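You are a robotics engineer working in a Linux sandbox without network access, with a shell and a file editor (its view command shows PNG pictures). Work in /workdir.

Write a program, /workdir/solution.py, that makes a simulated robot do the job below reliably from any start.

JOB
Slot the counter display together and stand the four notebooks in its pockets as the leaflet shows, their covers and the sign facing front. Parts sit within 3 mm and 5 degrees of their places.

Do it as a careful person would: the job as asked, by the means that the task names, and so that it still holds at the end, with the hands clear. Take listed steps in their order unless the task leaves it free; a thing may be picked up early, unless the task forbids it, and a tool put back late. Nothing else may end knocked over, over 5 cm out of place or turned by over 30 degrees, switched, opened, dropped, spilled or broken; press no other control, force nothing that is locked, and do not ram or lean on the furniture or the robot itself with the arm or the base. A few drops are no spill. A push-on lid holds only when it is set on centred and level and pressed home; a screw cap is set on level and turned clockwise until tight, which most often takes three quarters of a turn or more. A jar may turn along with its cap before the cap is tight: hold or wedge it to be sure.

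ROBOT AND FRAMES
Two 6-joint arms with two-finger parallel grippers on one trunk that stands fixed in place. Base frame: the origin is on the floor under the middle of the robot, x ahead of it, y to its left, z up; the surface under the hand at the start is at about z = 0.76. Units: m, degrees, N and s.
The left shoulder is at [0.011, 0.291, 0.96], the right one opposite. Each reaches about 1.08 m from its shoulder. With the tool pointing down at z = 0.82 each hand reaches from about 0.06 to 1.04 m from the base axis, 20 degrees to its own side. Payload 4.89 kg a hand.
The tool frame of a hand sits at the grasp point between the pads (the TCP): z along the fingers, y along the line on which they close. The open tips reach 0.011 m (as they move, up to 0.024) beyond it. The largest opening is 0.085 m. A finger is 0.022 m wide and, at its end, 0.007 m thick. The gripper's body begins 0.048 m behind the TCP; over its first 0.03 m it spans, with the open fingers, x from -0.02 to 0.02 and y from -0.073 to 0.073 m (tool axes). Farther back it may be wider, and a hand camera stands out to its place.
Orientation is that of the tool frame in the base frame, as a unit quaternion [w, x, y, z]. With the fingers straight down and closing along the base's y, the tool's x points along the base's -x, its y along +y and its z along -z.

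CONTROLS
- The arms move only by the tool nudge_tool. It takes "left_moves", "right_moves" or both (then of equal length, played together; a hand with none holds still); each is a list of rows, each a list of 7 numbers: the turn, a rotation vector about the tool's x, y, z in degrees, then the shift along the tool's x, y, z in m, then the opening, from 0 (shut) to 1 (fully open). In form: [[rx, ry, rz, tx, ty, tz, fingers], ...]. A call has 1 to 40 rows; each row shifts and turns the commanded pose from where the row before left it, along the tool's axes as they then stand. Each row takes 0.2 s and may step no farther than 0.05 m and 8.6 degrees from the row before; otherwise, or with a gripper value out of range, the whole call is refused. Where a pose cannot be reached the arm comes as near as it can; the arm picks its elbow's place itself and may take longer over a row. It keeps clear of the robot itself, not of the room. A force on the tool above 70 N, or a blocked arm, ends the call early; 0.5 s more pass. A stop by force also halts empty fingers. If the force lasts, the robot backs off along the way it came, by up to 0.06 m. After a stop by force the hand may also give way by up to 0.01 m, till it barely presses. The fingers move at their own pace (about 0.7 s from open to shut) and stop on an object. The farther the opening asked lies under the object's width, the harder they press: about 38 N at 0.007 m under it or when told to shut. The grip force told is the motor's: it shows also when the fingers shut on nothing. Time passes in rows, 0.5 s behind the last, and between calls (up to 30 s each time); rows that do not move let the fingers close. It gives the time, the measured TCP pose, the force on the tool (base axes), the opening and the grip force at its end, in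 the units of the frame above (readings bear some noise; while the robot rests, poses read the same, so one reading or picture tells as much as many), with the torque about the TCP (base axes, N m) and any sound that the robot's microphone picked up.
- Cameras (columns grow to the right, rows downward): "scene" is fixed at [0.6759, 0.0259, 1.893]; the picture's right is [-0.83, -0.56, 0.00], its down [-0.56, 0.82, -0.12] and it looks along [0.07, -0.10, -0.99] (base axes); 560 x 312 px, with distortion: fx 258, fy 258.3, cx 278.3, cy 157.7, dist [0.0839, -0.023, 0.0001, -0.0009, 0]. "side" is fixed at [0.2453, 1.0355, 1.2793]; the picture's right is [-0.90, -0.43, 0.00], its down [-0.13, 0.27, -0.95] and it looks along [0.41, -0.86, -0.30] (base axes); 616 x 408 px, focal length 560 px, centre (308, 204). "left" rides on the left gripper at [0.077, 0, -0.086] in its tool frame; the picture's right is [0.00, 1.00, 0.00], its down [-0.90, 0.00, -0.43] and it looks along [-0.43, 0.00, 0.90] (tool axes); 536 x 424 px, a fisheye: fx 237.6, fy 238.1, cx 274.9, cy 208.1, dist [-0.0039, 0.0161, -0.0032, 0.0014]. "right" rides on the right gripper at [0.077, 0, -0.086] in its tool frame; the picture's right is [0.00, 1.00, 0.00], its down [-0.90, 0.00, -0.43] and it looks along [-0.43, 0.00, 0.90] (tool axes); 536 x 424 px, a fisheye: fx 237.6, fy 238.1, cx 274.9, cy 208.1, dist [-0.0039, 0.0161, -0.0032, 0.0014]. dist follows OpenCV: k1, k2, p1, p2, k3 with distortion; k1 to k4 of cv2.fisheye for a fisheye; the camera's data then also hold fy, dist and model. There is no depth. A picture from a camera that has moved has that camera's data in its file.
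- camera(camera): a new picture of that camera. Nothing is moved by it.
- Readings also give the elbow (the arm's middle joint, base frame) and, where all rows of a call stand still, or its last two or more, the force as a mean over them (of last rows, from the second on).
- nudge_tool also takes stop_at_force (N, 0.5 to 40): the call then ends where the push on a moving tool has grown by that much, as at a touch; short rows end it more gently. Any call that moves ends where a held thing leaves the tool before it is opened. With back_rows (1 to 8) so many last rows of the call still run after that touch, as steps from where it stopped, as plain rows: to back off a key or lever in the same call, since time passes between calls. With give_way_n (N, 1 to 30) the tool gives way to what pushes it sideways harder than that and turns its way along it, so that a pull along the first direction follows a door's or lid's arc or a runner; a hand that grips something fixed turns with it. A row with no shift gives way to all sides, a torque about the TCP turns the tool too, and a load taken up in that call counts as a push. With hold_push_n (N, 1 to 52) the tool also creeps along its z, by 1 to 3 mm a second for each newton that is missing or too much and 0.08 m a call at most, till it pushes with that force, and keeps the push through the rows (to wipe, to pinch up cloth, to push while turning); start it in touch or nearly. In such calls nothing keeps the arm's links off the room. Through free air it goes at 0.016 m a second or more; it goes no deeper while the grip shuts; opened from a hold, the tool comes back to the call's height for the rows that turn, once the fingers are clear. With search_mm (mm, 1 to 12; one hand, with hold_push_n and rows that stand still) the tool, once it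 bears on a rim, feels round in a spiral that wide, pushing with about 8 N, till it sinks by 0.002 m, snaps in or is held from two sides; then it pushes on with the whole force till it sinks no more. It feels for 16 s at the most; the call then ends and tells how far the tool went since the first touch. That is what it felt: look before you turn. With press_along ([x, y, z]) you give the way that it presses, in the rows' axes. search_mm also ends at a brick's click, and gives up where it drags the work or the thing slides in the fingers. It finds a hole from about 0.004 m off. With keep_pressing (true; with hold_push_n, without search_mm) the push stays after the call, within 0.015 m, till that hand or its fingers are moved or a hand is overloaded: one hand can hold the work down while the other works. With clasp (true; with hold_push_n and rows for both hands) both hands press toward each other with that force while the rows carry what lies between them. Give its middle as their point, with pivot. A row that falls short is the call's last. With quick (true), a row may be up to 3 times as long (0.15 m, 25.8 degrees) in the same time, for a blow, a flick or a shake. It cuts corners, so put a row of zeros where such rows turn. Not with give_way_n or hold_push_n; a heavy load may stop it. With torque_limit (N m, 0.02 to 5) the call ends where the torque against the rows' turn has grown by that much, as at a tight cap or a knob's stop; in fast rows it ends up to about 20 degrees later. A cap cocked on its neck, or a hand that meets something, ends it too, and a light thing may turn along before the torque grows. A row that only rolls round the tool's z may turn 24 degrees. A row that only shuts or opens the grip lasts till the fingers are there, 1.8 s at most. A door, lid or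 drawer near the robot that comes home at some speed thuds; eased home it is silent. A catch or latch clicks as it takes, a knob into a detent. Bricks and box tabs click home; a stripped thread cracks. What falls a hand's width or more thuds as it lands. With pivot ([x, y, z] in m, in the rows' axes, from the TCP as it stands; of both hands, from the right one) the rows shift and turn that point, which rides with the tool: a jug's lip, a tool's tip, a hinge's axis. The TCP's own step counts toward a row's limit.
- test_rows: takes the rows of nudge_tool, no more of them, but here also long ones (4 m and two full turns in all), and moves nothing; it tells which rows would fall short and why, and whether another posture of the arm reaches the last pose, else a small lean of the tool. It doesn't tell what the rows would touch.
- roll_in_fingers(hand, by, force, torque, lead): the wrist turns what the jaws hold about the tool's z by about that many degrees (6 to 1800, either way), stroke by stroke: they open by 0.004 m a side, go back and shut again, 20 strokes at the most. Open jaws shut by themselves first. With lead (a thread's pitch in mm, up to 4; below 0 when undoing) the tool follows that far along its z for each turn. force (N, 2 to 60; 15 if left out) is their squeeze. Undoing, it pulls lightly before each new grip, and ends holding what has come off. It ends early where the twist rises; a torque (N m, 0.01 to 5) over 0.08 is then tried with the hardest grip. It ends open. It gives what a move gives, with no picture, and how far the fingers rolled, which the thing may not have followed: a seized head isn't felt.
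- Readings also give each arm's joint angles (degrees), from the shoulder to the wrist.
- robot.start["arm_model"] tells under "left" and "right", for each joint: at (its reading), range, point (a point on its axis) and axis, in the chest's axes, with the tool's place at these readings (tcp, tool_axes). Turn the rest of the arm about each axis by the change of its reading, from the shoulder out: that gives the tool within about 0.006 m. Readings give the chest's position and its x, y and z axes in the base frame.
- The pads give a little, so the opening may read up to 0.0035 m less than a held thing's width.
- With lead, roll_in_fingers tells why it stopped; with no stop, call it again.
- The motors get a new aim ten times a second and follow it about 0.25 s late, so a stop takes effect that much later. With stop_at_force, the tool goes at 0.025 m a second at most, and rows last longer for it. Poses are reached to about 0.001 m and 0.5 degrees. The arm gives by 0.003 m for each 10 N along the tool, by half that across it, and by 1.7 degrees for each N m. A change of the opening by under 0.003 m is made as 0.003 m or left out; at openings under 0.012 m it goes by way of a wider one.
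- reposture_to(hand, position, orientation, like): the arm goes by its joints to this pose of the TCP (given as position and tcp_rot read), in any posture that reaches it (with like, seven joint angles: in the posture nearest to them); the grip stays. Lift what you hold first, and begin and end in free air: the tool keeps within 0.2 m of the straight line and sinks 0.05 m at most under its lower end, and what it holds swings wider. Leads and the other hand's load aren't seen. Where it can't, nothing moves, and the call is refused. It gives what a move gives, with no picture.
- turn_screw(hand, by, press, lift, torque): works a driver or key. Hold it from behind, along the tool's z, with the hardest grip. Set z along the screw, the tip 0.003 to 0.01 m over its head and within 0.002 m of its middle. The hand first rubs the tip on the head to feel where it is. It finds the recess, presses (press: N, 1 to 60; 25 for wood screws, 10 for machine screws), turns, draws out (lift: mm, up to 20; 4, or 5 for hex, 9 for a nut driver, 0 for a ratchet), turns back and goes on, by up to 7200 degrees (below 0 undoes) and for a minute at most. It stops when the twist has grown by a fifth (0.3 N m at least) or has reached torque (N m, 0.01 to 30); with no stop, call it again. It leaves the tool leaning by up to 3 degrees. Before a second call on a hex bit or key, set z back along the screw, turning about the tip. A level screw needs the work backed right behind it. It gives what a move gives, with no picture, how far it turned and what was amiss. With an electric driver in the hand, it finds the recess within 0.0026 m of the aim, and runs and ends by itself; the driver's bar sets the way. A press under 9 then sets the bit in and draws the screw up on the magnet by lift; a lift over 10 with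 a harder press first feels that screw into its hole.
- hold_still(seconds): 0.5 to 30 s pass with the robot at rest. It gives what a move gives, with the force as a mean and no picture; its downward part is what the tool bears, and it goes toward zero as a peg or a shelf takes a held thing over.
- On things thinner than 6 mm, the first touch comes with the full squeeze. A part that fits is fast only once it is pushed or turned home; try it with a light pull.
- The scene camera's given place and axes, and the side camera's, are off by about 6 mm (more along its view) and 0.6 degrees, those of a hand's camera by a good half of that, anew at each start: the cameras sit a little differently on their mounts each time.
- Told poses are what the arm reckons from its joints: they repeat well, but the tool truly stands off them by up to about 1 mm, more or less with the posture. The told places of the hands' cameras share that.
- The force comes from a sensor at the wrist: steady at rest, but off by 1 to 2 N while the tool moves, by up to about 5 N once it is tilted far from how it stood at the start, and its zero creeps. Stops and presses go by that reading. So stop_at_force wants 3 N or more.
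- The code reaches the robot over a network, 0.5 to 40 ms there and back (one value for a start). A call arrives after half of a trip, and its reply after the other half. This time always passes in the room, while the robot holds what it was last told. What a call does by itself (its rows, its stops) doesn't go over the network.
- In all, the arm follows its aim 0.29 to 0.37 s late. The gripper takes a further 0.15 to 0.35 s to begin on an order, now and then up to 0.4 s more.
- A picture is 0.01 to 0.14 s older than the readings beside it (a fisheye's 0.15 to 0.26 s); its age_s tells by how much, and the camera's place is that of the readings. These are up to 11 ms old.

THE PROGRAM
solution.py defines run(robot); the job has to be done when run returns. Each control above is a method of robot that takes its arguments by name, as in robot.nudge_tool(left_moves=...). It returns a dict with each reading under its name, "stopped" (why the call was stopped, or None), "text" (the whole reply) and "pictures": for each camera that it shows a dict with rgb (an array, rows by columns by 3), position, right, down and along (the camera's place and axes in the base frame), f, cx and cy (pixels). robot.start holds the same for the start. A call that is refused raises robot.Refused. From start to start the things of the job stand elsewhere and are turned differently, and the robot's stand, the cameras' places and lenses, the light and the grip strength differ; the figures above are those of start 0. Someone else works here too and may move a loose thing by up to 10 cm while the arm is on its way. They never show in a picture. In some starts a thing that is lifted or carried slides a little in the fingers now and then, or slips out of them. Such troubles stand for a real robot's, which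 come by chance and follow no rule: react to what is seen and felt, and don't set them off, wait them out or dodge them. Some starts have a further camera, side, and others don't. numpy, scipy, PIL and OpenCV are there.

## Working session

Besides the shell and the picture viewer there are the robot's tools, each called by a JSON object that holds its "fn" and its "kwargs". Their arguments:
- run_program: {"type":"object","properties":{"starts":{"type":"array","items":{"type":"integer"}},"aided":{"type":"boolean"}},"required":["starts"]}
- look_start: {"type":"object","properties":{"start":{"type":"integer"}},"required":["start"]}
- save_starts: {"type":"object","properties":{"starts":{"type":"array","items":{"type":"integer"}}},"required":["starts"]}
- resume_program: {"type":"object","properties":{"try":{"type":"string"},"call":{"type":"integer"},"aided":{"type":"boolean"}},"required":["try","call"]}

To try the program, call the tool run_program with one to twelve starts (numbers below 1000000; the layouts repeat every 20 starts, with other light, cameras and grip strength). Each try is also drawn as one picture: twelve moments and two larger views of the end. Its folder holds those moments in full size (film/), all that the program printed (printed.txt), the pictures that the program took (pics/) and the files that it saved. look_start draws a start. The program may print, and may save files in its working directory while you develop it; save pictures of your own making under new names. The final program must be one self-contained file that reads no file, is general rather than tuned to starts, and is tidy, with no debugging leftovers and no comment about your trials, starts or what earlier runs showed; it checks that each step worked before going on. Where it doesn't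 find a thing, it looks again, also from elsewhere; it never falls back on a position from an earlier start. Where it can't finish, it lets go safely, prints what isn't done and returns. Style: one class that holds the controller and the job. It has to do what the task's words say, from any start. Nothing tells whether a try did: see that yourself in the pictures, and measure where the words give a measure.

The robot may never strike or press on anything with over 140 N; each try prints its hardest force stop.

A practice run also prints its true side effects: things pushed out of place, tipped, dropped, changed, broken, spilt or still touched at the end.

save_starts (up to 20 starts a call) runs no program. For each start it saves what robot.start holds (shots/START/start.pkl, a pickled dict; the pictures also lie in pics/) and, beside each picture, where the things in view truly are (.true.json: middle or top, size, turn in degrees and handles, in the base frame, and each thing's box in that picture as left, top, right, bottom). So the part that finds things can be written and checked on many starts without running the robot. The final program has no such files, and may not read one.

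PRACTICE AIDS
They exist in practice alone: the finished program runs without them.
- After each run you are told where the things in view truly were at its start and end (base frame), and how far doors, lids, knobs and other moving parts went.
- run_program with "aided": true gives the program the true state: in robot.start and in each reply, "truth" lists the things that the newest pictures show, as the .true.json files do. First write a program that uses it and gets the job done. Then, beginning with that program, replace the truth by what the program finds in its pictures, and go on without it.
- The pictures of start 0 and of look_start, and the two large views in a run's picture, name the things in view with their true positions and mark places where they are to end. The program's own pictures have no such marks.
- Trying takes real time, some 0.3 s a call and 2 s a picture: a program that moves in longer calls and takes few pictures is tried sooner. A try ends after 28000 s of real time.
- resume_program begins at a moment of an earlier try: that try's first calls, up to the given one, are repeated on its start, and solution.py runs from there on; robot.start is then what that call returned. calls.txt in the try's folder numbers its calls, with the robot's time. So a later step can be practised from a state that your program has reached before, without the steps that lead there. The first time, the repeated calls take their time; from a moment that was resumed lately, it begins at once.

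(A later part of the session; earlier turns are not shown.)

```bash
cd /workdir && sed -n 1,330p src/d_ctl.py
```

```text
# ---------------------------------------------------------------- the controller and the job

CAMERA_AIM = unit(np.array([-0.3, 0.0, 0.95]))
LEAST_ROOM = 8.4 * MM
FAIR_MATCH = 0.45
GOOD_MATCH = 0.55
DETOUR_COST = 0.6
HAND_OVER_COST = 5
ATTEMPTS = 6
SAG = 0.025
LIFT = 0.11
TIPPED = 78
HEAVIEST_PART = 2.8
AIM_GAINS = np.repeat((0.6, 0.3), 3)
PARKED = {hand: shift(0.45, 0.36 * SIDE[hand], 1.12) @ DOWN for hand in HANDS}
NoWay = LookupError


class DisplayBuilder:
    """Drives both arms and builds the display. A step that fails raises RuntimeError."""

    def __init__(self, robot):
        self.robot = robot
        self.reading = robot.start
        self.troubles = (RuntimeError, NoWay, robot.Refused)
        chest = frame(robot.start["chest position"], np.array(robot.start["chest axes"]).T)
        self.arms = {hand: arm_geometry(robot.start["arm_model"][hand], chest) for hand in HANDS}
        self.aim = {hand: self.tool(hand) for hand in HANDS}
        self.opening = {hand: FULL_GAP for hand in HANDS}
        self.held = {hand: None for hand in HANDS}
        self.mounts = {hand: Record(pose=np.eye(4), on=None) for hand in HANDS}
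        self.cameras = {hand: inverse(self.tool(hand)) @ camera_pose(robot.start["pictures"][hand])
                        for hand in HANDS}
        self.poor_views = []
        self.table = TABLE
        self.bodies = []
        self.build_kit()

    def build_kit(self):
        """The base, the racks, and the parts with their seats in the racks and in the display.

        A seat has the part's pose in it, the height at which the part enters it, the play that
        the part has there, and whether its mouth has to be felt for. A snug seat also has the
        part's corners to press on: one for any hand, or one for the left and one for the right."""
        def body(name, shape, **more):
            return Record(name=name, shape=shape, on=None, pose=np.eye(4), support=0.0, **more)

        def seat(on, pose, mouth, play, narrow=False, corners=()):
            return Record(on=on, pose=pose, mouth=mouth * MM, hover=(mouth + 20) * MM + SAG, play=play,
                          narrow=narrow,
                          corners=[Record(place=shift(x * MM, 0, z * MM), outward=way) for x, z, way in corners])

        def rack(name, heading, half_width, half_length, height, rows, half_gap):
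            made = body(name, rack_shape(half_width, half_length, height, rows, half_gap), heading=heading)
            made.seats = [seat(made, shift(0, y * MM, RACK_FLOOR * MM), height - RACK_FLOOR,
                               spread((1.5, 0.3, 0.2), (1.2, 0.1, 0.2)), narrow=True) for y in rows]
            return made

        def part(name, shape, start, home):
            made = body(name, shape, seat=start, home=home, faces=face_grasps(shape), edges=edge_grasps(shape),
                        middle=frame((shape.low + shape.high) / 2), thickness=2 * shape.high[1],
                        colour=shape.colours[-1], done=False)
            made.on, made.pose = start.on, start.pose
            return made

        self.base = base = body("base", base_shape(), heading=0)
        self.leaflet = body("leaflet", leaflet_shape(), heading=0)
        self.racks = [rack("panel rack", -90, 85, 99, 30, (-75, -25, 25, 75), 2.5),
                      rack("notebook rack", -90, 50, 99, 43, (-75, -25, 25, 75), 4),
                      rack("cheek rack", 0, 33, 64, 26, (-40, 0, 40), 2.5)]
        panel_seats, notebook_seats, cheek_seats = (made.seats for made in self.racks)
        cheek, across, close = cheek_shape(), turn("z", -90), spread(0.3, (0.7, 0.2, 0.2))
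        cheeks = [part(name + " cheek", cheek, start,
                       seat(base, shift(0, y * MM, (BASE_TOP - TAB) * MM), TAB, close, narrow=True,
                            corners=[(14.4, 96, -1)]))
                  for name, start, y in zip(("left", "middle", "right"), cheek_seats[::-1], CHEEK_PLACES)]
        panels = [part(name, panel_shape(name), start,
                       seat(base, shift(CHEEK_SLOTS[name][0] * MM, 0, BASE_TOP * MM) @ across, mouth, close,
                            corners=[(112 * way, PANEL_HEIGHTS[name], way) for way in (-1, 1)]))
                  for name, start, mouth in zip(PANEL_HEIGHTS, panel_seats, (47, 59, 71, 80))]
        notebooks = {colour: part(colour + " notebook", notebook_shape(colour), start,
                                  seat(base, frame(np.array(POCKETS[colour]) * MM) @ across, mouth,
                                       spread((1.5, 1.5, 0.3), (2, 0.3, 1))))
                     for colour, start, mouth in zip(("green", "purple", "red", "orange"), notebook_seats,
                                                     (80, 75, 80, 75))}
        self.panels, self.notebooks = panels[:3], [notebooks[colour] for colour in POCKETS]
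        self.parts = cheeks + self.panels + self.notebooks + panels[3:]

    # ------------------------------------------------------------ readings

    def tool(self, hand):
        axes = Rotation.from_quat(np.roll(self.reading[hand + "_tcp_rot"], -1)).as_matrix()
        return frame(self.reading[hand + "_position"], axes)

    def joints(self, hand):
        return np.array(self.reading[hand + "_joint angles"])[self.arms[hand].used] * DEG

    def gap(self, hand):
        return float(np.clip(self.reading[hand + "_finger_gap"], 0, FULL_GAP))

    def force(self, hand):
        return np.array(self.reading[hand + "_ft_force"])

    def besides(self, part):
        return [body for body in self.bodies if body is not part]

    def holding(self):
        return next((hand for hand in HANDS if self.held[hand]), None)

    def robot_balls(self, hand, tool=None, gap=None):
        """Balls of an arm and its hand, as they stand or with the tool at another pose."""
        arm = self.arms[hand]
        joints = self.joints(hand)[None] if tool is None else solve_joints(arm, tool[None])[0]
        tool = self.tool(hand) if tool is None else tool
        balls = gripper_balls(round(self.gap(hand), 3) if gap is None else gap)
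        return np.concatenate([placed(tool, balls), forward(arm, joints)[1][0]])

    def in_the_way(self, hand, tool, gap):
        """The balls of the robot that may hide things from a hand's camera."""
        own = gripper_balls(round(gap, 3))
        own = placed(tool, own[own[:, 0] < 0.05])
        return np.concatenate([own + (0, 0, 0, MM), self.robot_balls(OTHER[hand]) + (0, 0, 0, 2 * MM)])

    def look(self, hand):
        picture = self.robot.camera(camera=hand)["pictures"][hand]
        return make_view(picture, self.mounts[hand], self.in_the_way(hand, self.tool(hand), self.gap(hand)))

    def imagine(self, hand, tool):
        """The view, without a picture, that an open hand would have from a pose."""
        return Record(lens=self.robot.start["pictures"][hand], told=tool @ self.cameras[hand],
                      mount=self.mounts[hand], slack=np.eye(4), balls=self.in_the_way(hand, tool, FULL_GAP))

    # ------------------------------------------------------------ motion

    def rows(self, hand, poses):
        """Rows that take a hand through poses."""
        steps = [to_step(inverse(first) @ last) for first, last in zip([self.aim[hand]] + poses, poses)]
        opening = min(1.0, self.opening[hand] / FULL_GAP)
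        return [[float(value) for value in (*step[3:] / DEG, *step[:3], opening)] for step in steps]

    def follow(self, hand, goal, at_rest):
        """Keep track of the robot's commanded pose, from which rows count, and of the held part."""
        stopped, tool = self.reading["stopped"], self.tool(hand)
        if stopped and "row's line" in stopped:
            way = unit(goal[:3, 3] - self.aim[hand][:3, 3])
            goal = frame(goal[:3, 3] + way * (way @ (tool - goal)[:3, 3]), goal[:3, :3])
        elif stopped:
            goal = tool
        elif at_rest:
            error = to_step(inverse(goal) @ tool)
            goal = goal @ to_pose(error * np.where(np.abs(error) > spread(2, 0.8), 1, AIM_GAINS))
        self.aim[hand] = goal
        if self.held[hand]:
            self.held[hand].part.pose = tool @ self.held[hand].pose

    def send(self, paths, **options):
        """Move each hand through its poses, one row each; give the reason if the robot stopped early."""
        count = max(map(len, paths.values()))
        for first in range(0, count, 40):
            pieces = {hand: poses[first:first + 40] for hand, poses in paths.items()}
            moves = {hand + "_moves": self.rows(hand, poses) for hand, poses in pieces.items()}
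            self.reading = self.robot.nudge_tool(**moves, **options)
            for hand, poses in pieces.items():
                self.follow(hand, poses[-1], first + 40 >= count)
            if self.reading["stopped"]:
                break
        return self.reading["stopped"]

    def lines(self, goals, step=0.02, rest=2, **options):
        """Move each hand straight to its goal."""
        distance, angle = np.max([apart(self.aim[hand], goal) for hand, goal in goals.items()], 0)
        count = int(np.ceil(max(distance / step, angle / 5, 1e-6)))
        shares = np.minimum(1, np.arange(1, count + rest + 1) / count)
        return self.send({hand: [between(self.aim[hand], goal, share) for share in shares]
                          for hand, goal in goals.items()}, **options)

    def line(self, hand, goal, step=0.02, rest=2, **options):
        return self.lines({hand: goal}, step, rest, **options)

    def set_fingers(self, hand, opening):
        if abs(opening - self.opening[hand]) > MM:
            self.opening[hand] = opening
            self.send({hand: [self.aim[hand]] * 3})

    def clearances(self, hand, joints, gap, other, ignore=None):
        """For each set of joint angles, the distances from an arm to each body, the table, and the
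        other arm's balls. A load counts too, with room to sag, unless it is the body to ignore."""
        tools, links = forward(self.arms[hand], joints)
        balls, hold = [placed(tools, gripper_balls(gap)), links], self.held[hand]
        if hold and hold.part is not ignore:
            load, ignore = placed(tools @ hold.pose, plate_balls(hold.part.shape, 2 * MM)), hold.part
            balls += [load, load[:, ::2] - (0, 0, SAG, 0)]
        balls = np.concatenate(balls, 1)
        return np.stack([body_clearance(balls, body) for body in self.besides(ignore)]
                        + [(balls[..., 2] - balls[..., 3]).min(1) - self.table, ball_clearance(balls, other) / 2], 1)

    def route(self, hand, goal, gap):
        """Joint angles of the corners of a free way from where the hand is to the goal.

        The way keeps a margin from everything, which may shrink toward an end that is tight."""
        arm, other = self.arms[hand], self.robot_balls(OTHER[hand])
        poses = np.array([self.aim[hand], goal])
        ends = solve_joints(arm, poses)[0]
        at_ends = self.clearances(hand, ends, gap, other)
        at_ends -= 0.2 * np.abs(at_ends) + MM

        def free(joints):
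            away = cdist(forward(arm, joints)[0][:, :3, 3], poses[:, :3, 3])
            needed = np.minimum(0.02, (at_ends + 0.08 * away[..., None]).min(1))
            return np.all(self.clearances(hand, joints, gap, other) >= needed, 1)

        def free_between(first, last):
            line = np.linspace(first, last, 2 + int(np.linalg.norm((first - last) * LEVERS) / 0.008))
            return free(line[len(line) // 8::4]).all() and free(line).all()

        def samples(count=60):
            chance = np.random.default_rng(0)
            for size in (0.5, 0.8, 1, 0.3) * 4:
                share = np.clip(chance.uniform(-0.5, 1.5, (count, 1)), 0, 1)
                tools = forward(arm, ends[0] + share * (ends[1] - ends[0]))[0]
                ways = chance.normal((-0.04, 0, 0.1), (0.1, 0.14, 0.07), (count, 3))
                tools[:, :3, 3] += size * ways * (chance.random((count, 3)) < (0.5, 0.5, 0.9))
                turns = size * chance.normal(0, 0.3, (count, 3)) * (chance.random((count, 1)) < 0.3)
                joints, ease = solve_joints(arm, tools @ to_pose(np.c_[0 * turns, turns]))
                yield from joints[(ease > 8) & free(joints)]

        way = list(ends) if free_between(*ends) else find_way(*ends, samples(), free_between)
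        if way is None:
            raise NoWay(f"the {hand} hand finds no free way")
        return way

    def travel(self, hand, goal, opening=None, **options):
        """Move round obstacles to a pose, slowing at the corners.

        The fingers open on the way, but they close only at its end."""
        opening = self.opening[hand] if opening is None else opening
        pace = 0.025 if self.held[hand] else 0.036
        for _ in range(3):
            distance, angle = apart(self.aim[hand], goal)
            if distance < 0.5 * MM and angle < 0.2:
                break
            corners = self.route(hand, goal, round(max(self.gap(hand), opening), 3))
            poses = []
            for first, last in zip(corners, corners[1:]):
                fine = forward(self.arms[hand], np.linspace(first, last, 9))[0]
                distance, angle = np.max(list(map(apart, fine[:-1], fine[1:])), 0) * 8
                count = int(max(distance / pace, angle / 6)) + 4
                speeds = np.minimum(3, np.minimum(np.arange(count) + 0.5, count - 0.5 - np.arange(count)))
                shares = np.cumsum(speeds)[:, None] / speeds.sum()
                poses += list(forward(self.arms[hand], first + shares * (last - first))[0])
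            self.opening[hand] = max(opening, self.opening[hand])
            stopped = self.send({hand: poses + [goal] * 3}, **options)
            self.check_hold(hand)
            if stopped:
                raise RuntimeError(f"the {hand} hand was stopped on its way: {stopped}")
        if apart(self.aim[hand], goal)[0] > 5 * MM:
            raise NoWay(f"the {hand} hand does not reach its goal")
        self.set_fingers(hand, opening)

    def park(self, hand):
        """Take a hand aside; if it is boxed in, the other one makes room first."""
        try:
            self.travel(hand, PARKED[hand])
        except NoWay:
            self.travel(OTHER[hand], PARKED[OTHER[hand]])
            self.travel(hand, PARKED[hand])

    def bears_on(self, hand, width):
        """Whether the shut fingers stand as far apart as a thing of that width keeps them."""
        return abs(self.gap(hand) - width) < (2.5 if width < 0.01 else 4.5) * MM

    def check_hold(self, hand):
        hold = self.held[hand]
        if hold and self.gap(hand) < hold.width and not self.bears_on(hand, hold.width):
            self.held[hand] = None
            self.bodies = self.besides(hold.part)
            raise RuntimeError(f"the {hold.part.name} left the fingers")

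    # ------------------------------------------------------------ looking

    def viewpoints(self, hand, target, cost, others):
        """Free tool poses whose camera looks at the target, the cheapest first.

        cost is given the tool poses, the directions from the target to the camera, and the
        camera's distances. Places near a view that has just proved poor come late."""
        yaw, lean, side, distance = lattice(around(120, 15), np.arange(-60, 31, 10), around(45, 15),
                                            (0.19, 0.23, 0.28, 0.34)).T
        axes = Rotation.from_euler("ZYX", np.c_[yaw, lean, side], degrees=True).as_matrix()
        tools = np.tile(np.eye(4), (len(axes), 1, 1))
        tools[:, :3, :3] = axes @ DOWN[:3, :3]
        outward = -tools[:, :3, :3] @ CAMERA_AIM
        eyes = target + outward * distance[:, None]
        tools[:, :3, 3] = eyes - tools[:, :3, :3] @ self.cameras[hand][:3, 3]
        joints, ease = solve_joints(self.arms[hand], tools)
        costs = (cost(tools, outward, distance) + np.maximum(0, 30 - ease) / 60
                 + np.maximum(0, 65 * DEG - joints[:, 3]))
        for view in self.poor_views:
            costs += np.linalg.norm(eyes - view.told[:3, 3], axis=1) < 0.08
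        for index in np.argsort(costs):
            if ease[index] > 15 and self.clearances(hand, joints[index][None], FULL_GAP, others).min() > 0.025:
                yield tools[index]

    def go_to_first(self, hand, poses):
        """Go, with open fingers, to the first of the poses that the hand finds a way to."""
        for pose in islice(poses, 6):
            try:
                return self.travel(hand, pose, FULL_GAP)
            except NoWay:
                continue
        raise NoWay(f"the {hand} hand finds no place to look from")

    def look_at(self, hand, target, wish, distance):
        """Take a picture of a point, with the tool turned about as wished."""
        def cost(tools, _, distances):
            return turned(tools, wish) + 4 * np.abs(distances - distance)

        self.go_to_first(hand, self.viewpoints(hand, target, cost, self.robot_balls(OTHER[hand])))
        return self.look(hand)

    def find(self, views, body, near=None):
        """Search the table for the base or a rack with its parts; give how well it matches."""
        members = family(body, self.bodies)
        others = [other for other in self.bodies if all(other is not member for member in members)]
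        spots = lattice(np.arange(0.45, 1.11, 0.015), np.arange(-0.7, 0.71, 0.015))
        if near is not None:
            spots = spots[np.linalg.norm(spots - near[:2], axis=1) < 0.2]
        for other in others:
            probes = np.insert(spots, 2, TABLE + 4 * MM, 1)
```

```bash
cd /workdir && sed -n 330,600p src/d_ctl.py
```

```text
            probes = np.insert(spots, 2, TABLE + 4 * MM, 1)
            local = carry(inverse(other.pose), probes)
            spots = spots[np.min([solid_distance(block, local) for block in other.shape.solids], 0) > 0.015]
        points = np.concatenate([carry(inverse(body.pose) @ m.pose, m.shape.skin[:, 0]) for m in members])
        colours = np.concatenate([m.shape.colours for m in members])
        pick = np.nonzero(~np.isin(colours, ("white", "any")) & (points[:, 2] > 10 * MM))[0]
        pick = np.random.default_rng(0).permutation(pick)[:120]
        poses = np.tile(turn("z", body.heading), (len(spots), 1, 1))
        poses[:, :3, 3] = np.insert(spots, 2, TABLE, 1)
        rough = sum(look_up(view, view.tints, [view.names.index(c) for c in colours[pick]],
                            points[pick], poses).mean(1) for view in views)
        trials = []
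        count, yaws = (10, around(28, 4)) if body is self.leaflet else (3, around(60, 12))
        for _ in range(count):
            centre = spots[rough.argmax()]
            rough = np.where(np.linalg.norm(spots - centre, axis=1) < 0.08, -1, rough)
            for yaw in yaws:
                relocate(body, shift(*centre, self.table) @ turn("z", body.heading + yaw), self.bodies)
                steps = lattice(around(0.048, 0.008), around(0.048, 0.008), [0], [0], [0], [0])
                trials.append((search(views, body, self.bodies, steps, coarse=True), body.pose))
        results = []
        for _, pose in sorted(trials, key=lambda trial: -trial[0])[:5]:
            relocate(body, pose, self.bodies)
            self.shuffle(views, body, 0.012, 9, coarse=True)
            results.append((self.shuffle(views, body, 0.004, 3), body.pose))
        score, pose = max(results, key=lambda result: result[0])
        relocate(body, pose, self.bodies)
        return score

    def shuffle(self, views, body, reach, angle, coarse=False):
        """Search about the present place of a thing that stands on the table."""
        steps = lattice(around(reach, reach / 3), around(reach, reach / 3), [0], [0], [0],
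                        around(angle, angle / 3) * DEG)
        return search(views, body, self.bodies, steps, coarse=coarse)

    def freedoms(self, body):
        """How far a thing on the table, and each part in it, may be from where it is expected."""
        heading = np.arctan2(body.pose[1, 0], body.pose[0, 0]) / DEG
        level = shift(*body.pose[:2, 3], self.table) @ turn("z", heading)
        return ([(body, spread((5, 5, 1), (0.15, 0.15, 3)), level)]
                + [(part, part.seat.play, part.seat.pose) for part in family(body, self.bodies)[1:]])

    def match(self, views, members):
        return agreement(views, members, self.bodies, STILL).mean()

    def fit(self, views, holder, free, reaches):
        """Fit a holder and its parts to the edges; a part that does not fit may be leaning."""
        members = family(holder, self.bodies)
        refine(views, members, self.bodies, free, reaches)
        doubtful = [part for part in members[1:] if part.support < 0.5 and part.shape.high[2] > 0.1]
        for part in doubtful:
            part.pose = holder.pose @ part.seat.pose
            leans = np.outer(around(3 * part.seat.play[3], 0.3 * DEG), np.eye(6)[3])
            search(views, part, self.bodies, leans, shift(z=0.01))
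        if doubtful:
            refine(views, members, self.bodies, free, reaches)

    def locate(self, views, body):
        """Bring the place of the base or a rack up to date; tell whether the views show it."""
        members = family(body, self.bodies)
        before = [member.pose for member in members]
        for effort in range(3):
            if effort == 1:
                self.shuffle(views, body, 0.012, 6, coarse=True)
            elif effort == 2:
                self.find(views, body, near=body.pose[:3, 3])
            self.shuffle(views, body, 0.003, 0.9)
            self.fit(views, body, self.freedoms(body), (3, 2, 1.5, 1.5))
            if self.match(views, members) > GOOD_MATCH:
                return True
            for member, pose in zip(members, before):
                member.pose = pose
        return False

    def survey(self):
        """Find the base and the racks from above, from further places if need be."""
        for hand in HANDS:
            start = self.aim[hand]
            self.line(hand, frame(np.r_[start[:2, 3], max(1.15, start[2, 3])], start[:3, :3]), 0.03, 0)
        missing = [self.base] + self.racks
        for x, y, lean in ((0.58, 0.24, -10), (0.65, 0.4, 0), (0.5, 0.15, -20)):
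            for hand in HANDS:
                self.line(hand, shift(x, y * SIDE[hand], 1.15) @ turn("y", lean) @ DOWN, 0.03, 4)
            views = [self.look(hand) for hand in HANDS]
            for body in list(missing):
                members = family(body, self.parts)
                self.bodies += members
                if self.find(views, body) > FAIR_MATCH:
                    missing = [other for other in missing if other is not body]
                else:
                    del self.bodies[-len(members):]
            if not missing:
                return views
        raise RuntimeError("not found: " + ", ".join(body.name for body in missing))

    def calibrate(self, hand):
        """Work out how the camera sits on the hand from several views of the base."""
        base, mount, views = self.base, self.mounts[hand], []
        side = SIDE[hand]
        for yaw, lean, tilt in ((0, 0, 0), (0, -35, 0), (-70 * side, -10, 0), (-20 * side, 0, -30 * side),
                                (0, 10, 20 * side), (60 * side, 0, 0)):
            wish = turn("z", yaw) @ turn("y", lean) @ turn("x", tilt) @ DOWN
            views.append(self.look_at(hand, carry(base.pose, (0, 0, BASE_TOP * MM)), wish, 0.22))
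        self.shuffle(views, base, 0.009, 2, coarse=True)
        level = frame(np.r_[base.pose[:2, 3], TABLE], base.pose[:3, :3])
        free = [(mount, spread(4, 0.4), np.eye(4)), (base, spread((10, 10, 2), (0.1, 0.1, 2)), level)]
        refine(views, [base], self.bodies, free, (8, 6, 4, 3))
        free += [(view, spread(0.3, 0.05), np.eye(4)) for view in views]
        refine(views, [base], self.bodies, free, (2, 1.5, 1.5))
        if base.support < 0.5:
            mount.pose = np.eye(4)
            self.find(views[-1:], base, near=base.pose[:3, 3])
            raise RuntimeError(f"the {hand} camera does not see the base clearly")
        self.table = base.pose[2, 3]
        self.park(hand)
        return views

    def fit_stray(self, views, part, play, reaches=(3, 2, 1.5, 1.5), scales=()):
        """Fit a part that is in no seat to the edges, after searches at the scales; give its match."""
        chance = np.random.default_rng(0)
        for scale in scales:
            search(views, part, self.bodies, jitter(chance, scale * play, 300), part.middle, scale > 0.3)
        refine(views, [part], self.bodies, [(part, play, part.pose)], reaches)
        return self.match(views, [part])

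    def likelihood(self, views, part):
        """How well a fallen part matches the views, covers what has its colour, and rests on something."""
        others, skin = self.besides(part), part.shape.skin[::1 + len(part.shape.skin) // 200, 0]
        balls = placed(part.pose, plate_balls(part.shape, 0))
        rest = min([balls[:, 2].min() - self.table] + [body_clearance(balls, body) for body in others])
        return (self.match(views, [part]) - 15 * np.clip(abs(rest) - 3 * MM, 0, 0.02) - 120 * crossing(part, others)
                + 0.3 * evidence(views, part.colour, others, carry(part.pose, skin)).mean())

    def shows(self, views, part):
        return agreement(views, [part], self.bodies, STILL).min() > FAIR_MATCH and part.support > FAIR_MATCH

    def rockings(self, views, part, pose, axis):
        """The poses that match best when a plate is rocked about one of its axes and moved across it."""
        steps, results = np.zeros((221, 6)), []
        steps[:, [1, 2 if axis == "x" else 0]] = lattice(around(0.032, 0.004), around(0.024, 0.004))
        for angle in around(72, 6):
            part.pose = pose @ part.middle @ turn(axis, angle) @ inverse(part.middle)
            results.append((search(views, part, self.bodies, steps, part.middle, coarse=True), part.pose))
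        return [pose for _, pose in sorted(results, key=lambda result: -result[0])[:3]]

    def hunt(self, views, part, spot):
        """Search near a spot for a fallen part, which may lie in any way; tell whether it shows."""
        before, results = part.pose, []
        candidates = [*likely_poses(views, part, self.bodies, spot), *outlined_poses(views, part, spot)]
        self.bodies.append(part)

        def consider(pose, play, scales, favour=0.0):
            part.pose = pose
            self.fit_stray(views, part, play, scales=scales)
            score = self.likelihood(views, part) + 0.25 * self.shows(views, part) + favour
            results.append(Record(score=score, pose=part.pose, play=play))
            results.sort(key=lambda result: -result.score)

        for pose, play in candidates:
            consider(pose, play, (1, 0.7, 0.5, 0.3), 0.03 * (play is FLAT_PLAY))
        fall = carry(before, part.shape.skin[:, 0])[:, 2].min() - self.table
        consider(shift(z=-fall) @ before, FREE_PLAY, (3, 2, 1, 0.5, 0.3))
        for seat in (part.seat, part.home):
            consider(seat.on.pose @ seat.pose, FREE_PLAY, (0.5, 0.3))
            part.pose = seat.on.pose @ seat.pose @ shift(z=0.04)
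            search(views, part, self.bodies, slides(28, 40, 4, 32, 4), part.middle, coarse=True)
            consider(part.pose, FREE_PLAY, (0.5, 0.3))
            consider(seat.on.pose @ seat.pose, 2 * seat.play, (), 0.07)
        leaning = [result.pose for result in results if result.play is FREE_PLAY]
        for axis in "xz" if results[0].score < 1.25 else "":
            for pose in self.rockings(views, part, leaning[0], axis):
                consider(pose, FREE_PLAY, (0.5, 0.3))
        best, flipped = results[0], []
        for flip in (np.eye(4), turn("x", 180), turn("y", 180), turn("z", 180)):
            part.pose = best.pose @ part.middle @ flip @ inverse(part.middle)
            score = self.fit_stray(views, part, best.play, (4, 3, 2, 1.5)) + print_match(views, part, self.bodies)
            flipped.append((score - apart(before, part.pose)[1] / 9000, part.pose))
        part.pose, part.play = max(flipped, key=lambda result: result[0])[1], best.play
        self.fit_stray(views, part, part.play, (1.5,))
        if self.shows(views, part) and self.likelihood(views, part) > 0.25:
            return True
        part.pose, self.bodies = before, self.besides(part)
        return False

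    def sight(self, views, part):
        """Bring the place of a part that is in no seat up to date; tell whether the views show it."""
        before, play = part.pose, np.maximum(part.play, spread(1, 0.3))
        for scales in ((), (1, 0.7, 0.5, 0.3), (3, 2, 1.5, 1, 0.7, 0.5, 0.3)):
            if self.fit_stray(views, part, play, (4, 3, 2, 1.5), scales) > GOOD_MATCH and part.support > 0.5:
                return True
            part.pose = before
        return False

    # ------------------------------------------------------------ choosing a grasp

    def stand_off(self, part, grasp):
        """The tool pose, in the part's frame, from which the open fingers slide onto it."""
        skin = carry(inverse(grasp), part.shape.skin[:, 0])
        depth = 0.024 - skin[np.abs(skin[:, 0]) < 0.016, 2].min(initial=0.024)
        return grasp @ shift(z=-depth - 0.012)

    def sweep(self, part, pose, grasp, rise):
        """Tool poses on the way onto a part at a pose, and up with it."""
        tool, stand_off = pose @ grasp, pose @ self.stand_off(part, grasp)
        return np.array([between(tool, stand_off, share) for share in (0, 0.25, 0.5, 1)]
                        + [shift(z=rise * share) @ tool for share in (0.3, 0.6, 1)])

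    def choose_grasp(self, part, grasps, places, hands=HANDS, beside=NOWHERE, fits=None):
        """The hand and the grasp that serve best at all places, each a pose of the part and a rise.

        beside has balls, in the part's frame, that the hand has to keep off; fits is a further test."""
        poses, gap = grasps.poses, grasps.opening
        stations = [station for pose, rise in places for station in (pose, shift(z=rise) @ pose)]
        from_above = np.all([(pose @ poses)[:, 2, 2] < 0.05 for pose, _ in places], 0)
        costs = []
        for hand in hands if len(poses) else ():
            solved = [solve_joints(self.arms[hand], station @ poses) for station in stations]
            ease = np.min([ease for _, ease in solved], 0)
            roll = np.max([np.abs(joints[:, 5]) for joints, _ in solved], 0)
            cost = grasps.costs + np.maximum(0, 35 - ease) / 25 + 0.03 * roll ** 2
            cost += 0.2 * (SIDE[hand] * (stations[0][1, 3] - stations[-1][1, 3]) < 0)
            costs += list(np.where((ease > 10) & from_above, cost, np.inf))
        order = np.argsort(costs)[:np.isfinite(costs).sum()]
        best = Record(cost=np.inf, hand=None)
        for first in range(0, len(order), 100):
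            batch = order[first:first + 100]
            if costs[batch[0]] > best.cost:
                break
            local = placed(poses[batch % len(poses)], gripper_balls(gap))
            room = np.full(len(batch), 8 * MM)
            for pose, _ in places:
                balls = np.concatenate([carry(pose, local[..., :3]), local[..., 3:]], -1)
                room = np.minimum(room, (balls[..., 2] - balls[..., 3]).min(1) - self.table)
                for body in self.besides(part):
                    if np.linalg.norm(body.pose[:2, 3] - pose[:2, 3]) < 0.45:
                        room = np.minimum(room, body_clearance(balls, body, 8 * MM))
            free = room > 3 * MM
            if free.any():
                room[free] = np.minimum(room[free], ball_clearance(local[free], beside, 0.016) / 2)
            for index, least in zip(batch, room):
                if least > 3 * MM and costs[index] + 60 * (8 * MM - least) < best.cost:
                    hand, grasp = hands[index // len(poses)], poses[index % len(poses)]
                    tools = np.concatenate([self.sweep(part, pose, grasp, rise) for pose, rise in places])
                    joints, ease = solve_joints(self.arms[hand], tools)
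                    least = min(least, self.clearances(hand, joints, gap, NOWHERE, part).min())
                    cost = costs[index] + 60 * (8 * MM - least)
                    if least > 3 * MM and ease.min() > 10 and cost < best.cost and (not fits or fits(hand, grasp)):
                        best = Record(cost=cost, hand=hand, grasp=grasp, kind=grasps, final=False)
        return best

    def plan_grasp(self, part, seat, pose=None, **limits):
        """The hand and the grasp that serve best where the part is and, if any does, in the seat too."""
        start = (part.pose if pose is None else pose, part.seat.hover if part.on else LIFT)
        plan = self.choose_grasp(part, part.faces, [start, (seat.on.pose @ seat.pose, seat.hover)], **limits)
        if plan.hand:
            plan.final = True
        else:
            plan = self.choose_grasp(part, part.faces, [start], **limits)
            plan.cost += HAND_OVER_COST
        return plan
```

```bash
cd /workdir && cp -r src src_036 && python3 build.py final && grep -n "truth\|open(\|pickle" solution.py | head; sed -n 1,60p src/z_dbg.py
```

```text
2273 lines


# ================================================================ DEBUG APPENDIX (not in the final program)
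import os, pickle, sys, time, traceback
np.set_printoptions(precision=2, suppress=True, linewidth=200)
LOG = []


def all_bodies(J):
    return [J.base] + J.racks + J.parts + [J.leaflet]


def all_seats(J):
    return [s for r in J.racks for s in r.seats] + [p.home for p in J.parts]


def dump_state(J):
    B, S = all_bodies(J), all_seats(J)
    idx = lambda L, x: next((i for i, y in enumerate(L) if y is x), None)
    return dict(bodies=[dict(pose=b.pose.copy(), on=idx(B, b.on), seat=idx(S, getattr(b, 'seat', None)), done=getattr(b, 'done', None), flat=getattr(b, 'play', None) is FLAT_PLAY) for b in B],
                used=[idx(B, b) for b in J.bodies], table=J.table, aim=dict(J.aim), opening=dict(J.opening),
                held={h: v and dict(vars(v), part=idx(B, v.part)) for h, v in J.held.items()},
                mounts={h: m.pose.copy() for h, m in J.mounts.items()},
                reading={k: v for k, v in J.reading.items() if k not in ('pictures', 'truth')})


def load_state(J, d):
    B, S = all_bodies(J), all_seats(J)
    for b, e in zip(B, d['bodies']):
        b.pose, b.on = e['pose'].copy(), None if e['on'] is None else B[e['on']]
        if e['done'] is not None:
            b.seat, b.done = None if e['seat'] is None else S[e['seat']], e['done']
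            b.play = FLAT_PLAY if e.get('flat') else FREE_PLAY
    J.bodies = [B[i] for i in d['used']]
    J.table, J.aim, J.opening, J.reading = d['table'], dict(d['aim']), dict(d['opening']), d['reading']
    J.held = {h: v and Record(**dict(v, part=B[v['part']])) for h, v in d['held'].items()}
    for h in HANDS:
        J.mounts[h].pose = d['mounts'][h].copy()


def yaw_of(pose):
    return np.degrees(np.arctan2(pose[1, 0], pose[0, 0]))


def mmdeg(pose):
    s = to_step(pose)
    return '%s %s' % (s[:3] / MM, s[3:] / DEG)


class Spy:
    def __init__(self, robot):
        self.robot, self.start, self.Refused, self.n, self.truth, self.t = robot, robot.start, robot.Refused, 0, None, 0
        self.known = {}

    def __getattr__(self, name):
        def call(**k):
            r = getattr(self.robot, name)(**k)
            self.n += 1
            self.t = r.get('time', self.t)
            if r.get('truth'):
```

{"fn": "run_program", "kwargs": {"starts": [100,101]}}

```text
start 100: the program ran to its end; ended at 619 s after 229 calls; force stops 0; side effects: none; picture: runs/037_start100/film.png
truly, at the start (base frame, m): plywood cheek middle [0.843, -0.259, 0.816], turned -106.0 degrees; plywood cheek middle [0.832, -0.298, 0.816], turned -106.0 degrees; plywood cheek middle [0.82, -0.336, 0.816], turned -106.0 degrees; low cross panel middle [0.751, 0.201, 0.795], turned -62.0 degrees; medium cross panel middle [0.795, 0.224, 0.808], turned -62.0 degrees; tall cross panel middle [0.839, 0.247, 0.82], turned -62.0 degrees; display sign middle [0.881, 0.269, 0.881], turned -62.0 degrees; green display notebook middle [0.722, -0.474, 0.841], turned -103.0 degrees; purple display notebook middle [0.77, -0.485, 0.841], turned -103.0 degrees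; red display notebook middle [0.819, -0.496, 0.841], turned -103.0 degrees; orange display notebook middle [0.868, -0.507, 0.841], turned -103.0 degrees; notebook holder middle [0.795, -0.49, 0.781], turned -103.0 degrees; cheek holder middle [0.832, -0.298, 0.773], turned -106.0 degrees; panel holder middle [0.817, 0.235, 0.775], turned -62.0 degrees
truly, at the end (base frame, m): plywood cheek middle [0.85, 0.021, 0.812], turned -90.0 degrees; plywood cheek middle [0.85, -0.081, 0.812], turned -90.0 degrees; plywood cheek middle [0.85, -0.184, 0.812], turned -90.0 degrees; low cross panel middle [0.818, -0.08, 0.81], turned -90.0 degrees; medium cross panel middle [0.834, -0.081, 0.82], turned -90.0 degrees; tall cross panel middle [0.851, -0.079, 0.893], turned -90.0 degrees; display sign middle [0.881, 0.269, 0.881], turned -62.0 degrees; green display notebook middle [0.722, -0.474, 0.841], turned -103.0 degrees; purple display notebook middle [0.77, -0.485, 0.841], turned -103.0 degrees; red display notebook middle [0.819, -0.496, 0.841], turned -103.0 degrees; orange display notebook middle [0.868, -0.507, 0.841], turned -103.0 degrees
the tall panel has turned in the fingers; trying again
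the left hand finds no free way; trying again
the left hand finds no free way; trying again
the left hand finds no free way; trying again
the left hand finds no free way; trying again
Giving up: the left hand finds no free way.
Not in place: tall panel, green notebook, red notebook, purple notebook, orange notebook, sign

start 101: the program ran to its end; ended at 1133 s after 449 calls; force stops 0; side effects: none; picture: runs/037_start101/film.png
truly, at the start (base frame, m): plywood cheek middle [0.716, -0.226, 0.816], turned -122.0 degrees; plywood cheek middle [0.695, -0.261, 0.816], turned -122.0 degrees; plywood cheek middle [0.674, -0.295, 0.816], turned -122.0 degrees; low cross panel middle [0.63, 0.297, 0.795], turned -91.0 degrees; medium cross panel middle [0.68, 0.296, 0.808], turned -91.0 degrees; tall cross panel middle [0.73, 0.295, 0.82], turned -91.0 degrees; display sign middle [0.777, 0.294, 0.881], turned -91.0 degrees; green display notebook middle [0.739, -0.404, 0.841], turned -107.0 degrees; purple display notebook middle [0.787, -0.419, 0.841], turned -107.0 degrees; red display notebook middle [0.834, -0.434, 0.841], turned -107.0 degrees; orange display notebook middle [0.882, -0.449, 0.841], turned -107.0 degrees; cheek holder middle [0.695, -0.261, 0.773], turned -122.0 degrees; notebook holder middle [0.811, -0.426, 0.781], turned -107.0 degrees; panel holder middle [0.705, 0.295, 0.775], turned -91.0 degrees; display base middle [0.75, -0.03, 0.785], turned -90.0 degrees
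truly, at the end (base frame, m): plywood cheek middle [0.75, 0.072, 0.812], turned -90.0 degrees; plywood cheek middle [0.75, -0.031, 0.812], turned -90.0 degrees; plywood cheek middle [0.75, -0.134, 0.812], turned -90.0 degrees; low cross panel middle [0.718, -0.03, 0.808], turned -90.0 degrees; medium cross panel middle [0.734, -0.03, 0.82], turned -90.0 degrees; tall cross panel middle [0.75, -0.03, 0.833], turned -90.0 degrees; display sign middle [0.781, -0.03, 0.893], turned -90.0 degrees; green display notebook middle [0.726, -0.081, 0.853], turned -90.0 degrees; purple display notebook middle [0.741, -0.081, 0.883], turned -90.0 degrees; red display notebook middle [0.725, 0.022, 0.853], turned -90.0 degrees; orange display notebook middle [0.741, 0.021, 0.883], turned -91.0 degrees; panel holder middle [0.705, 0.295, 0.775], turned -91.0 degrees; cheek holder middle [0.695, -0.26, 0.773], turned -122.0 degrees
The display is complete.
```

```bash
cd /workdir && ls runs | tail -3 && ls runs/037_start100 && tail -25 runs/037_start100/calls.txt | cut -c1-260
```

```text
036_start42
037_start100
037_start101
calls.txt
film
film.png
pics
printed.txt
solution.py
205 536.1 s nudge_tool
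206 537.9 s nudge_tool
207 542.4 s nudge_tool
208 549.6 s nudge_tool
209 551.6 s nudge_tool
210 556.6 s nudge_tool
211 558.7 s nudge_tool
212 558.8 s camera
213 558.8 s camera
214 562.4 s nudge_tool
215 562.4 s camera
216 562.5 s camera
217 564.5 s nudge_tool
218 564.5 s camera
219 564.6 s camera
220 566.6 s nudge_tool
221 566.6 s camera
222 566.7 s camera
223 572.3 s nudge_tool
224 574.4 s nudge_tool
225 606.3 s nudge_tool
226 608.0 s nudge_tool
227 611.0 s nudge_tool
228 616.5 s nudge_tool
229 618.6 s nudge_tool
```

View /workdir/runs/037_start100/film.png

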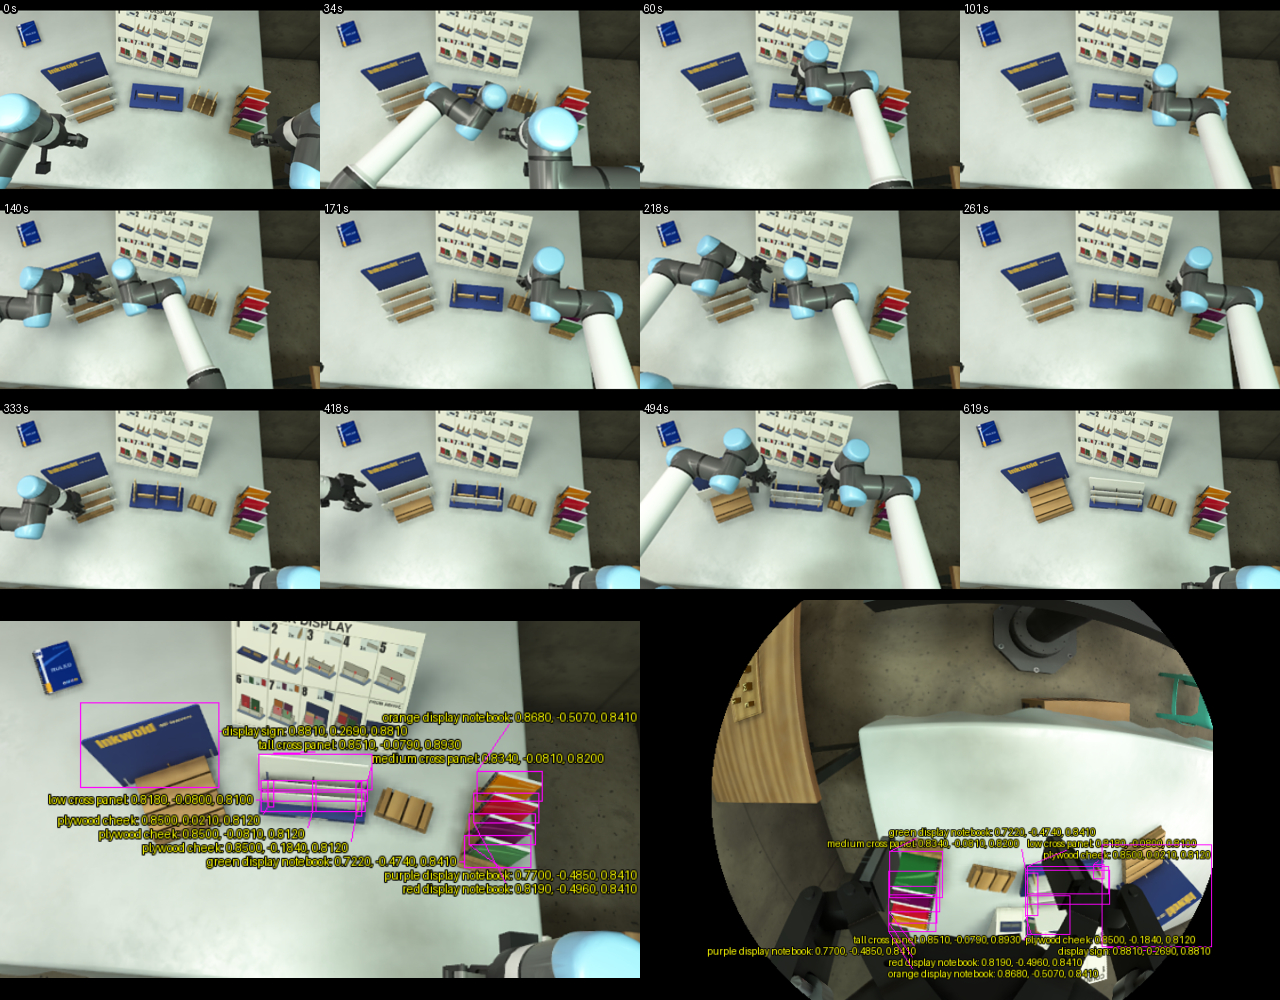

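```bash
cd /workdir && sed -n 60,304p src/z_dbg.py
```

```text
            if r.get('truth'):
                self.truth = r['truth']
                for t in self.truth:
                    if 'holder' in t['name'] or 'base' in t['name']:
                        old = self.known.get(t['name'], t)
                        if np.linalg.norm(np.subtract(t['centre'], old['centre'])) > 0.0035 or abs(t['yaw'] - old['yaw']) > 1.5:
                            LOG.append('[%3d %4.0fs] ### MOVED %s %s %s -> %s %s' % (self.n, self.t, t['name'], old['centre'], old['yaw'], t['centre'], t['yaw']))
                    self.known[t['name']] = t
            return r
        return call


class Debug(DisplayBuilder):
    depth, npic, ncase = 0, 0, 0

    def log(self, *a):
        line = '[%3d %4.0fs] ' % (self.robot.n, self.robot.t) + ' '.join(map(str, a))
        LOG.append(line)
        if '!!!!' in line or 'LOST' in line or 'Traceback' in line:
            print(line[:330], flush=True)

    def case(self, kind, state, **more):
        if hasattr(self, "run_dir"):
            return
        self.ncase += 1
        pickle.dump(dict(kind=kind, before=state, after=dump_state(self), **more), open('case_%03d_%s.pkl' % (self.ncase, kind), 'wb'))

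    def look(self, hand):
        view = super().look(hand)
        self.npic += 1
        view.index = self.npic
        lens = dict(view.lens, rgb=cv2.imencode('.png', view.lens['rgb'])[1])
        pickle.dump(dict(lens=lens, hand=hand, balls=view.balls, truth=self.robot.truth), open('view_%03d.pkl' % self.npic, 'wb'))
        return view

    def send(self, paths, **options):
        r = super().send(paths, **options)
        for hand, poses in paths.items():
            e = inverse(poses[-1]) @ self.tool(hand)
            d, a = apart(poses[-1], self.tool(hand))
            lines = [l for l in self.reading['text'].split('\n') if l.split(':')[0] not in self.reading and l.strip()]
            if getattr(self, 'tipping', None) and len(paths) == 2:
                self.log('  arc', hand, self.force(hand), (r or '')[:50], self.tool(hand)[:3, 3] / MM, self.where(self.tipping))
            elif (r and not (options.get('stop_at_force') and 'changed by' in r and (self.held[hand] or not self.opening[hand]))) or (not r and (d > 2.5 * MM or a > 0.8)) or lines:
                self.log('  send', hand, len(poses), {k: v for k, v in options.items() if k != 'press_along'}, 'err', mmdeg(e), 'F', self.force(hand), 'gap %.1f' % (self.gap(hand) / MM), (r or '')[:110], [l[:200] for l in lines if not r or r not in l])
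        return r

    def versus(self, body):
        if not self.robot.truth:
            return ''
        key = body.name.replace('rack', 'holder').split()
        c = carry(body.pose, (body.shape.low + body.shape.high) / 2)
        T = [t for t in self.robot.truth if key[-1] in t['name'] and (key[0] in t['name'] or key[-1] == 'cheek') and ('holder' in t['name']) == ('holder' in key)]
        if not T:
            return ''
        t = min(T, key=lambda t: np.linalg.norm(c - t['centre']))
        return 'vs truth %s yaw %.1f tilt %s' % ((c - t['centre']) / MM, (yaw_of(body.pose) - t['yaw'] + 45) % 90 - 45, t.get('tilt'))

    def find(self, views, body, near=None):
        s = dump_state(self)
        r = super().find(views, body, near)
        self.case('find', s, views=[v.index for v in views], body=body.name, near=near)
        self.log('find', body.name, 'score %.2f' % r, body.pose[:3, 3] / MM, '%.1f' % yaw_of(body.pose), self.versus(body), 'case', self.ncase)
        return r

    def locate(self, views, body):
        s, p = dump_state(self), body.pose
        r = super().locate(views, body)
        self.case('locate', s, views=[v.index for v in views], body=body.name)
        m = family(body, self.bodies)
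        self.log('locate', body.name, r, 'agree', agreement(views, m, self.bodies, np.eye(4)[None])[:, 0], 'sup', np.array([b.support for b in m]), 'moved', mmdeg(inverse(p) @ body.pose), self.versus(body), 'case', self.ncase)
        return r

    def calibrate(self, hand):
        s, n = dump_state(self), self.npic
        try:
            return super().calibrate(hand)
        finally:
            self.case('calibrate', s, views=list(range(n + 1, self.npic + 1)), hand=hand)
            self.log('calibrate', hand, mmdeg(self.mounts[hand].pose), 'base', self.base.pose[:3, 3] / MM, 'sup %.2f' % self.base.support, self.versus(self.base), 'case', self.ncase)

    def measure_hold(self, hand, seat):
        s, n, hold = dump_state(self), self.npic, self.held[hand]
        p, b = hold.pose, seat.on.pose
        try:
            super().measure_hold(hand, seat)
        finally:
            self.case('hold', s, views=list(range(n + 1, self.npic + 1)), hand=hand, seat=[i for i, x in enumerate(all_seats(self)) if x is seat][0])
            part = hold.part
            self.log('hold', part.name, 'vs seat', mmdeg(inverse(seat.on.pose @ seat.pose) @ part.pose), '| in hand', mmdeg(inverse(p) @ hold.pose), '| holder', mmdeg(inverse(b) @ seat.on.pose), 'sup %.2f %.2f' % (part.support, seat.on.support), 'case', self.ncase)

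    def lower(self, hand, seat, level, force):
        f, part = self.force(hand), self.held[hand].part
        super().lower(hand, seat, level, force)
        self.log('lower', force, 'vs seat', mmdeg(inverse(seat.on.pose @ seat.pose) @ part.pose), 'dF', self.force(hand) - f)

    def pressing_way(self, hand, part, corner, rise):
        w = super().pressing_way(hand, part, corner, rise)
        joints, ease = solve_joints(self.arms[hand], w)
        self.log('way', hand, part.name, 'z', w[2][:3, 2], 'y', w[2][:3, 1], 'tip', carry(inverse(self.base.pose) @ w[2], (0, 0, finger_tip(0))) / MM, 'room', self.clearances(hand, joints, 0.0, self.robot_balls(OTHER[hand]), part).min(1) / MM)
        return w

    def draw_out(self, hand, seat):
        f = self.held[hand].unloaded
        super().draw_out(hand, seat)
        self.log('draw_out', bool(self.held[hand]), 'dF', self.force(hand) - f)

    def mend(self, part):
        self.log('!!! mend', part.name)
        super().mend(part)

    def press(self, tools, force):
        r = super().press(tools, force)
        self.log('press', force / MM, r / MM, *['%s %.1f d %s F %s' % (h, (inverse(t) @ self.tool(h))[2, 3] / t[2, 2] / MM, (self.tool(h) - t)[:2, 3] / MM, self.force(h)) for h, t in tools.items()], (self.reading['stopped'] or '')[:34])
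        return r

    def seated(self, views, part):
        s = dump_state(self)
        r = super().seated(views, part)
        self.case('seated', s, views=[v.index for v in views], body=part.name)
        self.log('seated', part.name, r, mmdeg(inverse(part.seat.on.pose @ part.seat.pose) @ part.pose), 'sup %.2f' % part.support, self.versus(part), 'case', self.ncase)
        return r

    def finals(self, word):
        self.robot.camera(camera='scene')
        T = self.robot.truth or []
        T = T + [t for k, t in self.robot.known.items() if all(u['name'] != k for u in T)]
        B = [t for t in T if t['name'] == 'display base']
        for p in self.parts if B else []:
            home = shift(*B[0]['centre'][:2], TABLE) @ turn('z', B[0]['yaw'] + 90) @ p.home.pose
            c = carry(home, (p.shape.low + p.shape.high) / 2)
            t = min(T, key=lambda t: np.linalg.norm(c - t['centre']) + (p.name.split()[-1] not in t['name']))
            self.log(word, p.name, (t['centre'] - c) / MM, 'tilt', t.get('tilt'), t['foot_top_z'])

    def settle(self):
        pickle.dump(dump_state(self), open('state_%03d.pkl' % self.robot.n, 'wb'))
        self.log('=== SETTLE')
        self.finals('before')
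        super().settle()

    def get_past(self, hand, seat):
        r = super().get_past(hand, seat)
        self.log('!!! get_past', r)
        return r

    def grip(self, part, plan):
        hand = plan.hand
        try:
            super().grip(part, plan)
        except RuntimeError:
            self.log('missed gap %.1f' % (self.gap(hand) / MM))
            raise
        g = self.held[hand].grasp
        self.log('grip', hand, 'x %d z %d lean %d flip %d' % (g[0, 3] / MM, (g[2, 3] - part.shape.high[2]) / MM, round(np.degrees(np.arctan2(g[0, 2], -g[2, 2]))), g[1, 1] < 0), 'gap %.1f force %s' % (self.gap(hand) / MM, self.reading[hand + '_grasp_force']), 'final', plan.final)

    def hunt(self, views, part, spot):
        s = dump_state(self)
        r = super().hunt(views, part, spot)
        self.case('trace', s, views=[v.index for v in views], body=part.name, spot=spot)
        pickle.dump(dump_state(self), open('state_%03d.pkl' % self.robot.n, 'wb'))
        self.log('!!! hunt', part.name, r, 'at', (part.pose @ part.middle)[:3, 3] / MM, 'normal', part.pose[:3, 1], 'up', part.pose[:3, 2], 'sup %.2f' % part.support, self.versus(part), 'case', self.ncase)
        return r

    def sight(self, views, part):
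        s, p = dump_state(self), part.pose @ part.middle
        r = super().sight(views, part)
        if True:
            self.case('sight', s, views=[v.index for v in views], body=part.name)
            self.log('sight', r, part.name, mmdeg(inverse(p) @ part.pose @ part.middle), 'match %.2f sup %.2f' % (self.match(views, [part]), part.support), self.versus(part), 'case', self.ncase)
        return r

    def tip_up(self, part, plan):
        self.log('!!! tip_up', plan.hand, 'along', plan.tipping.hinge[:3, 0], 'cost %.2f' % plan.cost, 'final', plan.grip.final)
        self.tipping = part
        try:
            super().tip_up(part, plan)
        finally:
            self.tipping = None

    def where(self, part):
        key = part.name.split()
        T = [t for t in self.robot.truth or [] if key[-1] in t['name'] and (key[0] in t['name'] or key[-1] == 'cheek') and 'holder' not in t['name']]
        t = T and min(T, key=lambda t: np.linalg.norm((part.pose @ part.middle)[:3, 3] - t['centre']))
        return t and (t['centre'], t.get('tilt'), t['yaw'], t['foot_top_z'])

    def touch_down(self, hand, tool, clear):
        super().touch_down(hand, tool, clear)
        self.log('touch_down', hand, (self.tool(hand) - tool)[:3, 3] / MM, self.force(hand))

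    def take(self, part, plan):
        self.log('take', plan.hand, 'edges' if plan.kind.sink else 'faces', 'F', self.force('left'), self.force('right'))
        super().take(part, plan)

    def slide(self, part, plan):
        self.log('!!! slide', plan.hand, plan.start[:3, 3] / MM, plan.start[:3, 2], plan.step / MM, plan.press)
        super().slide(part, plan)

    def hand_over(self, giver, seat):
        pickle.dump(dump_state(self), open('state_%03d.pkl' % self.robot.n, 'wb'))
        self.log('!!! hand_over from', giver)
        super().hand_over(giver, seat)

    def move(self, part, seat):
        pickle.dump(dump_state(self), open('state_%03d.pkl' % self.robot.n, 'wb'))
        plan = self.plan_grasp(part, seat)
        g = getattr(plan, 'grasp', np.eye(4))
        self.log('=== MOVE', part.name, 'to', seat.on.name, getattr(plan, 'hand', None), 'x %d z %d lean %d flip %d cost %.2f' % (g[0, 3] / MM, (g[2, 3] - part.shape.high[2]) / MM, round(np.degrees(np.arctan2(g[0, 2], -g[2, 2]))), g[1, 1] < 0, plan.cost))
        try:
            return super().move(part, seat)
        except Exception as e:
            self.log('!!! FAIL', repr(e))
            raise


def guarded(J):
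    try:
        J.work()
    except Exception:
        J.log(traceback.format_exc())
    pickle.dump(dump_state(J), open('state_end.pkl', 'wb'))
    try:
        J.finals('final')
    except Exception:
        print(traceback.format_exc())
    J.log('END')
    sys.stdout.flush()
    open('log.txt', 'w').write('\n'.join(LOG) + '\n')


def run(robot):
    pickle.dump({k: v for k, v in robot.start.items()}, open('start.pkl', 'wb'))
    guarded(Debug(Spy(robot)))


def resumed(robot, run, state):
    start = pickle.load(open('/workdir/runs/%s/start.pkl' % run, 'rb'))
    spy = Spy(robot)
    spy.start = start
    J = Debug(spy)
    pickle.dump(start, open('start.pkl', 'wb'))
    d = pickle.load(open('/workdir/runs/%s/%s' % (run, state), 'rb'))
    load_state(J, d.get('after', d))
    if state.startswith('state_') and state[6:9].isdigit():
        spy.n = int(state[6:9])
    return J
```

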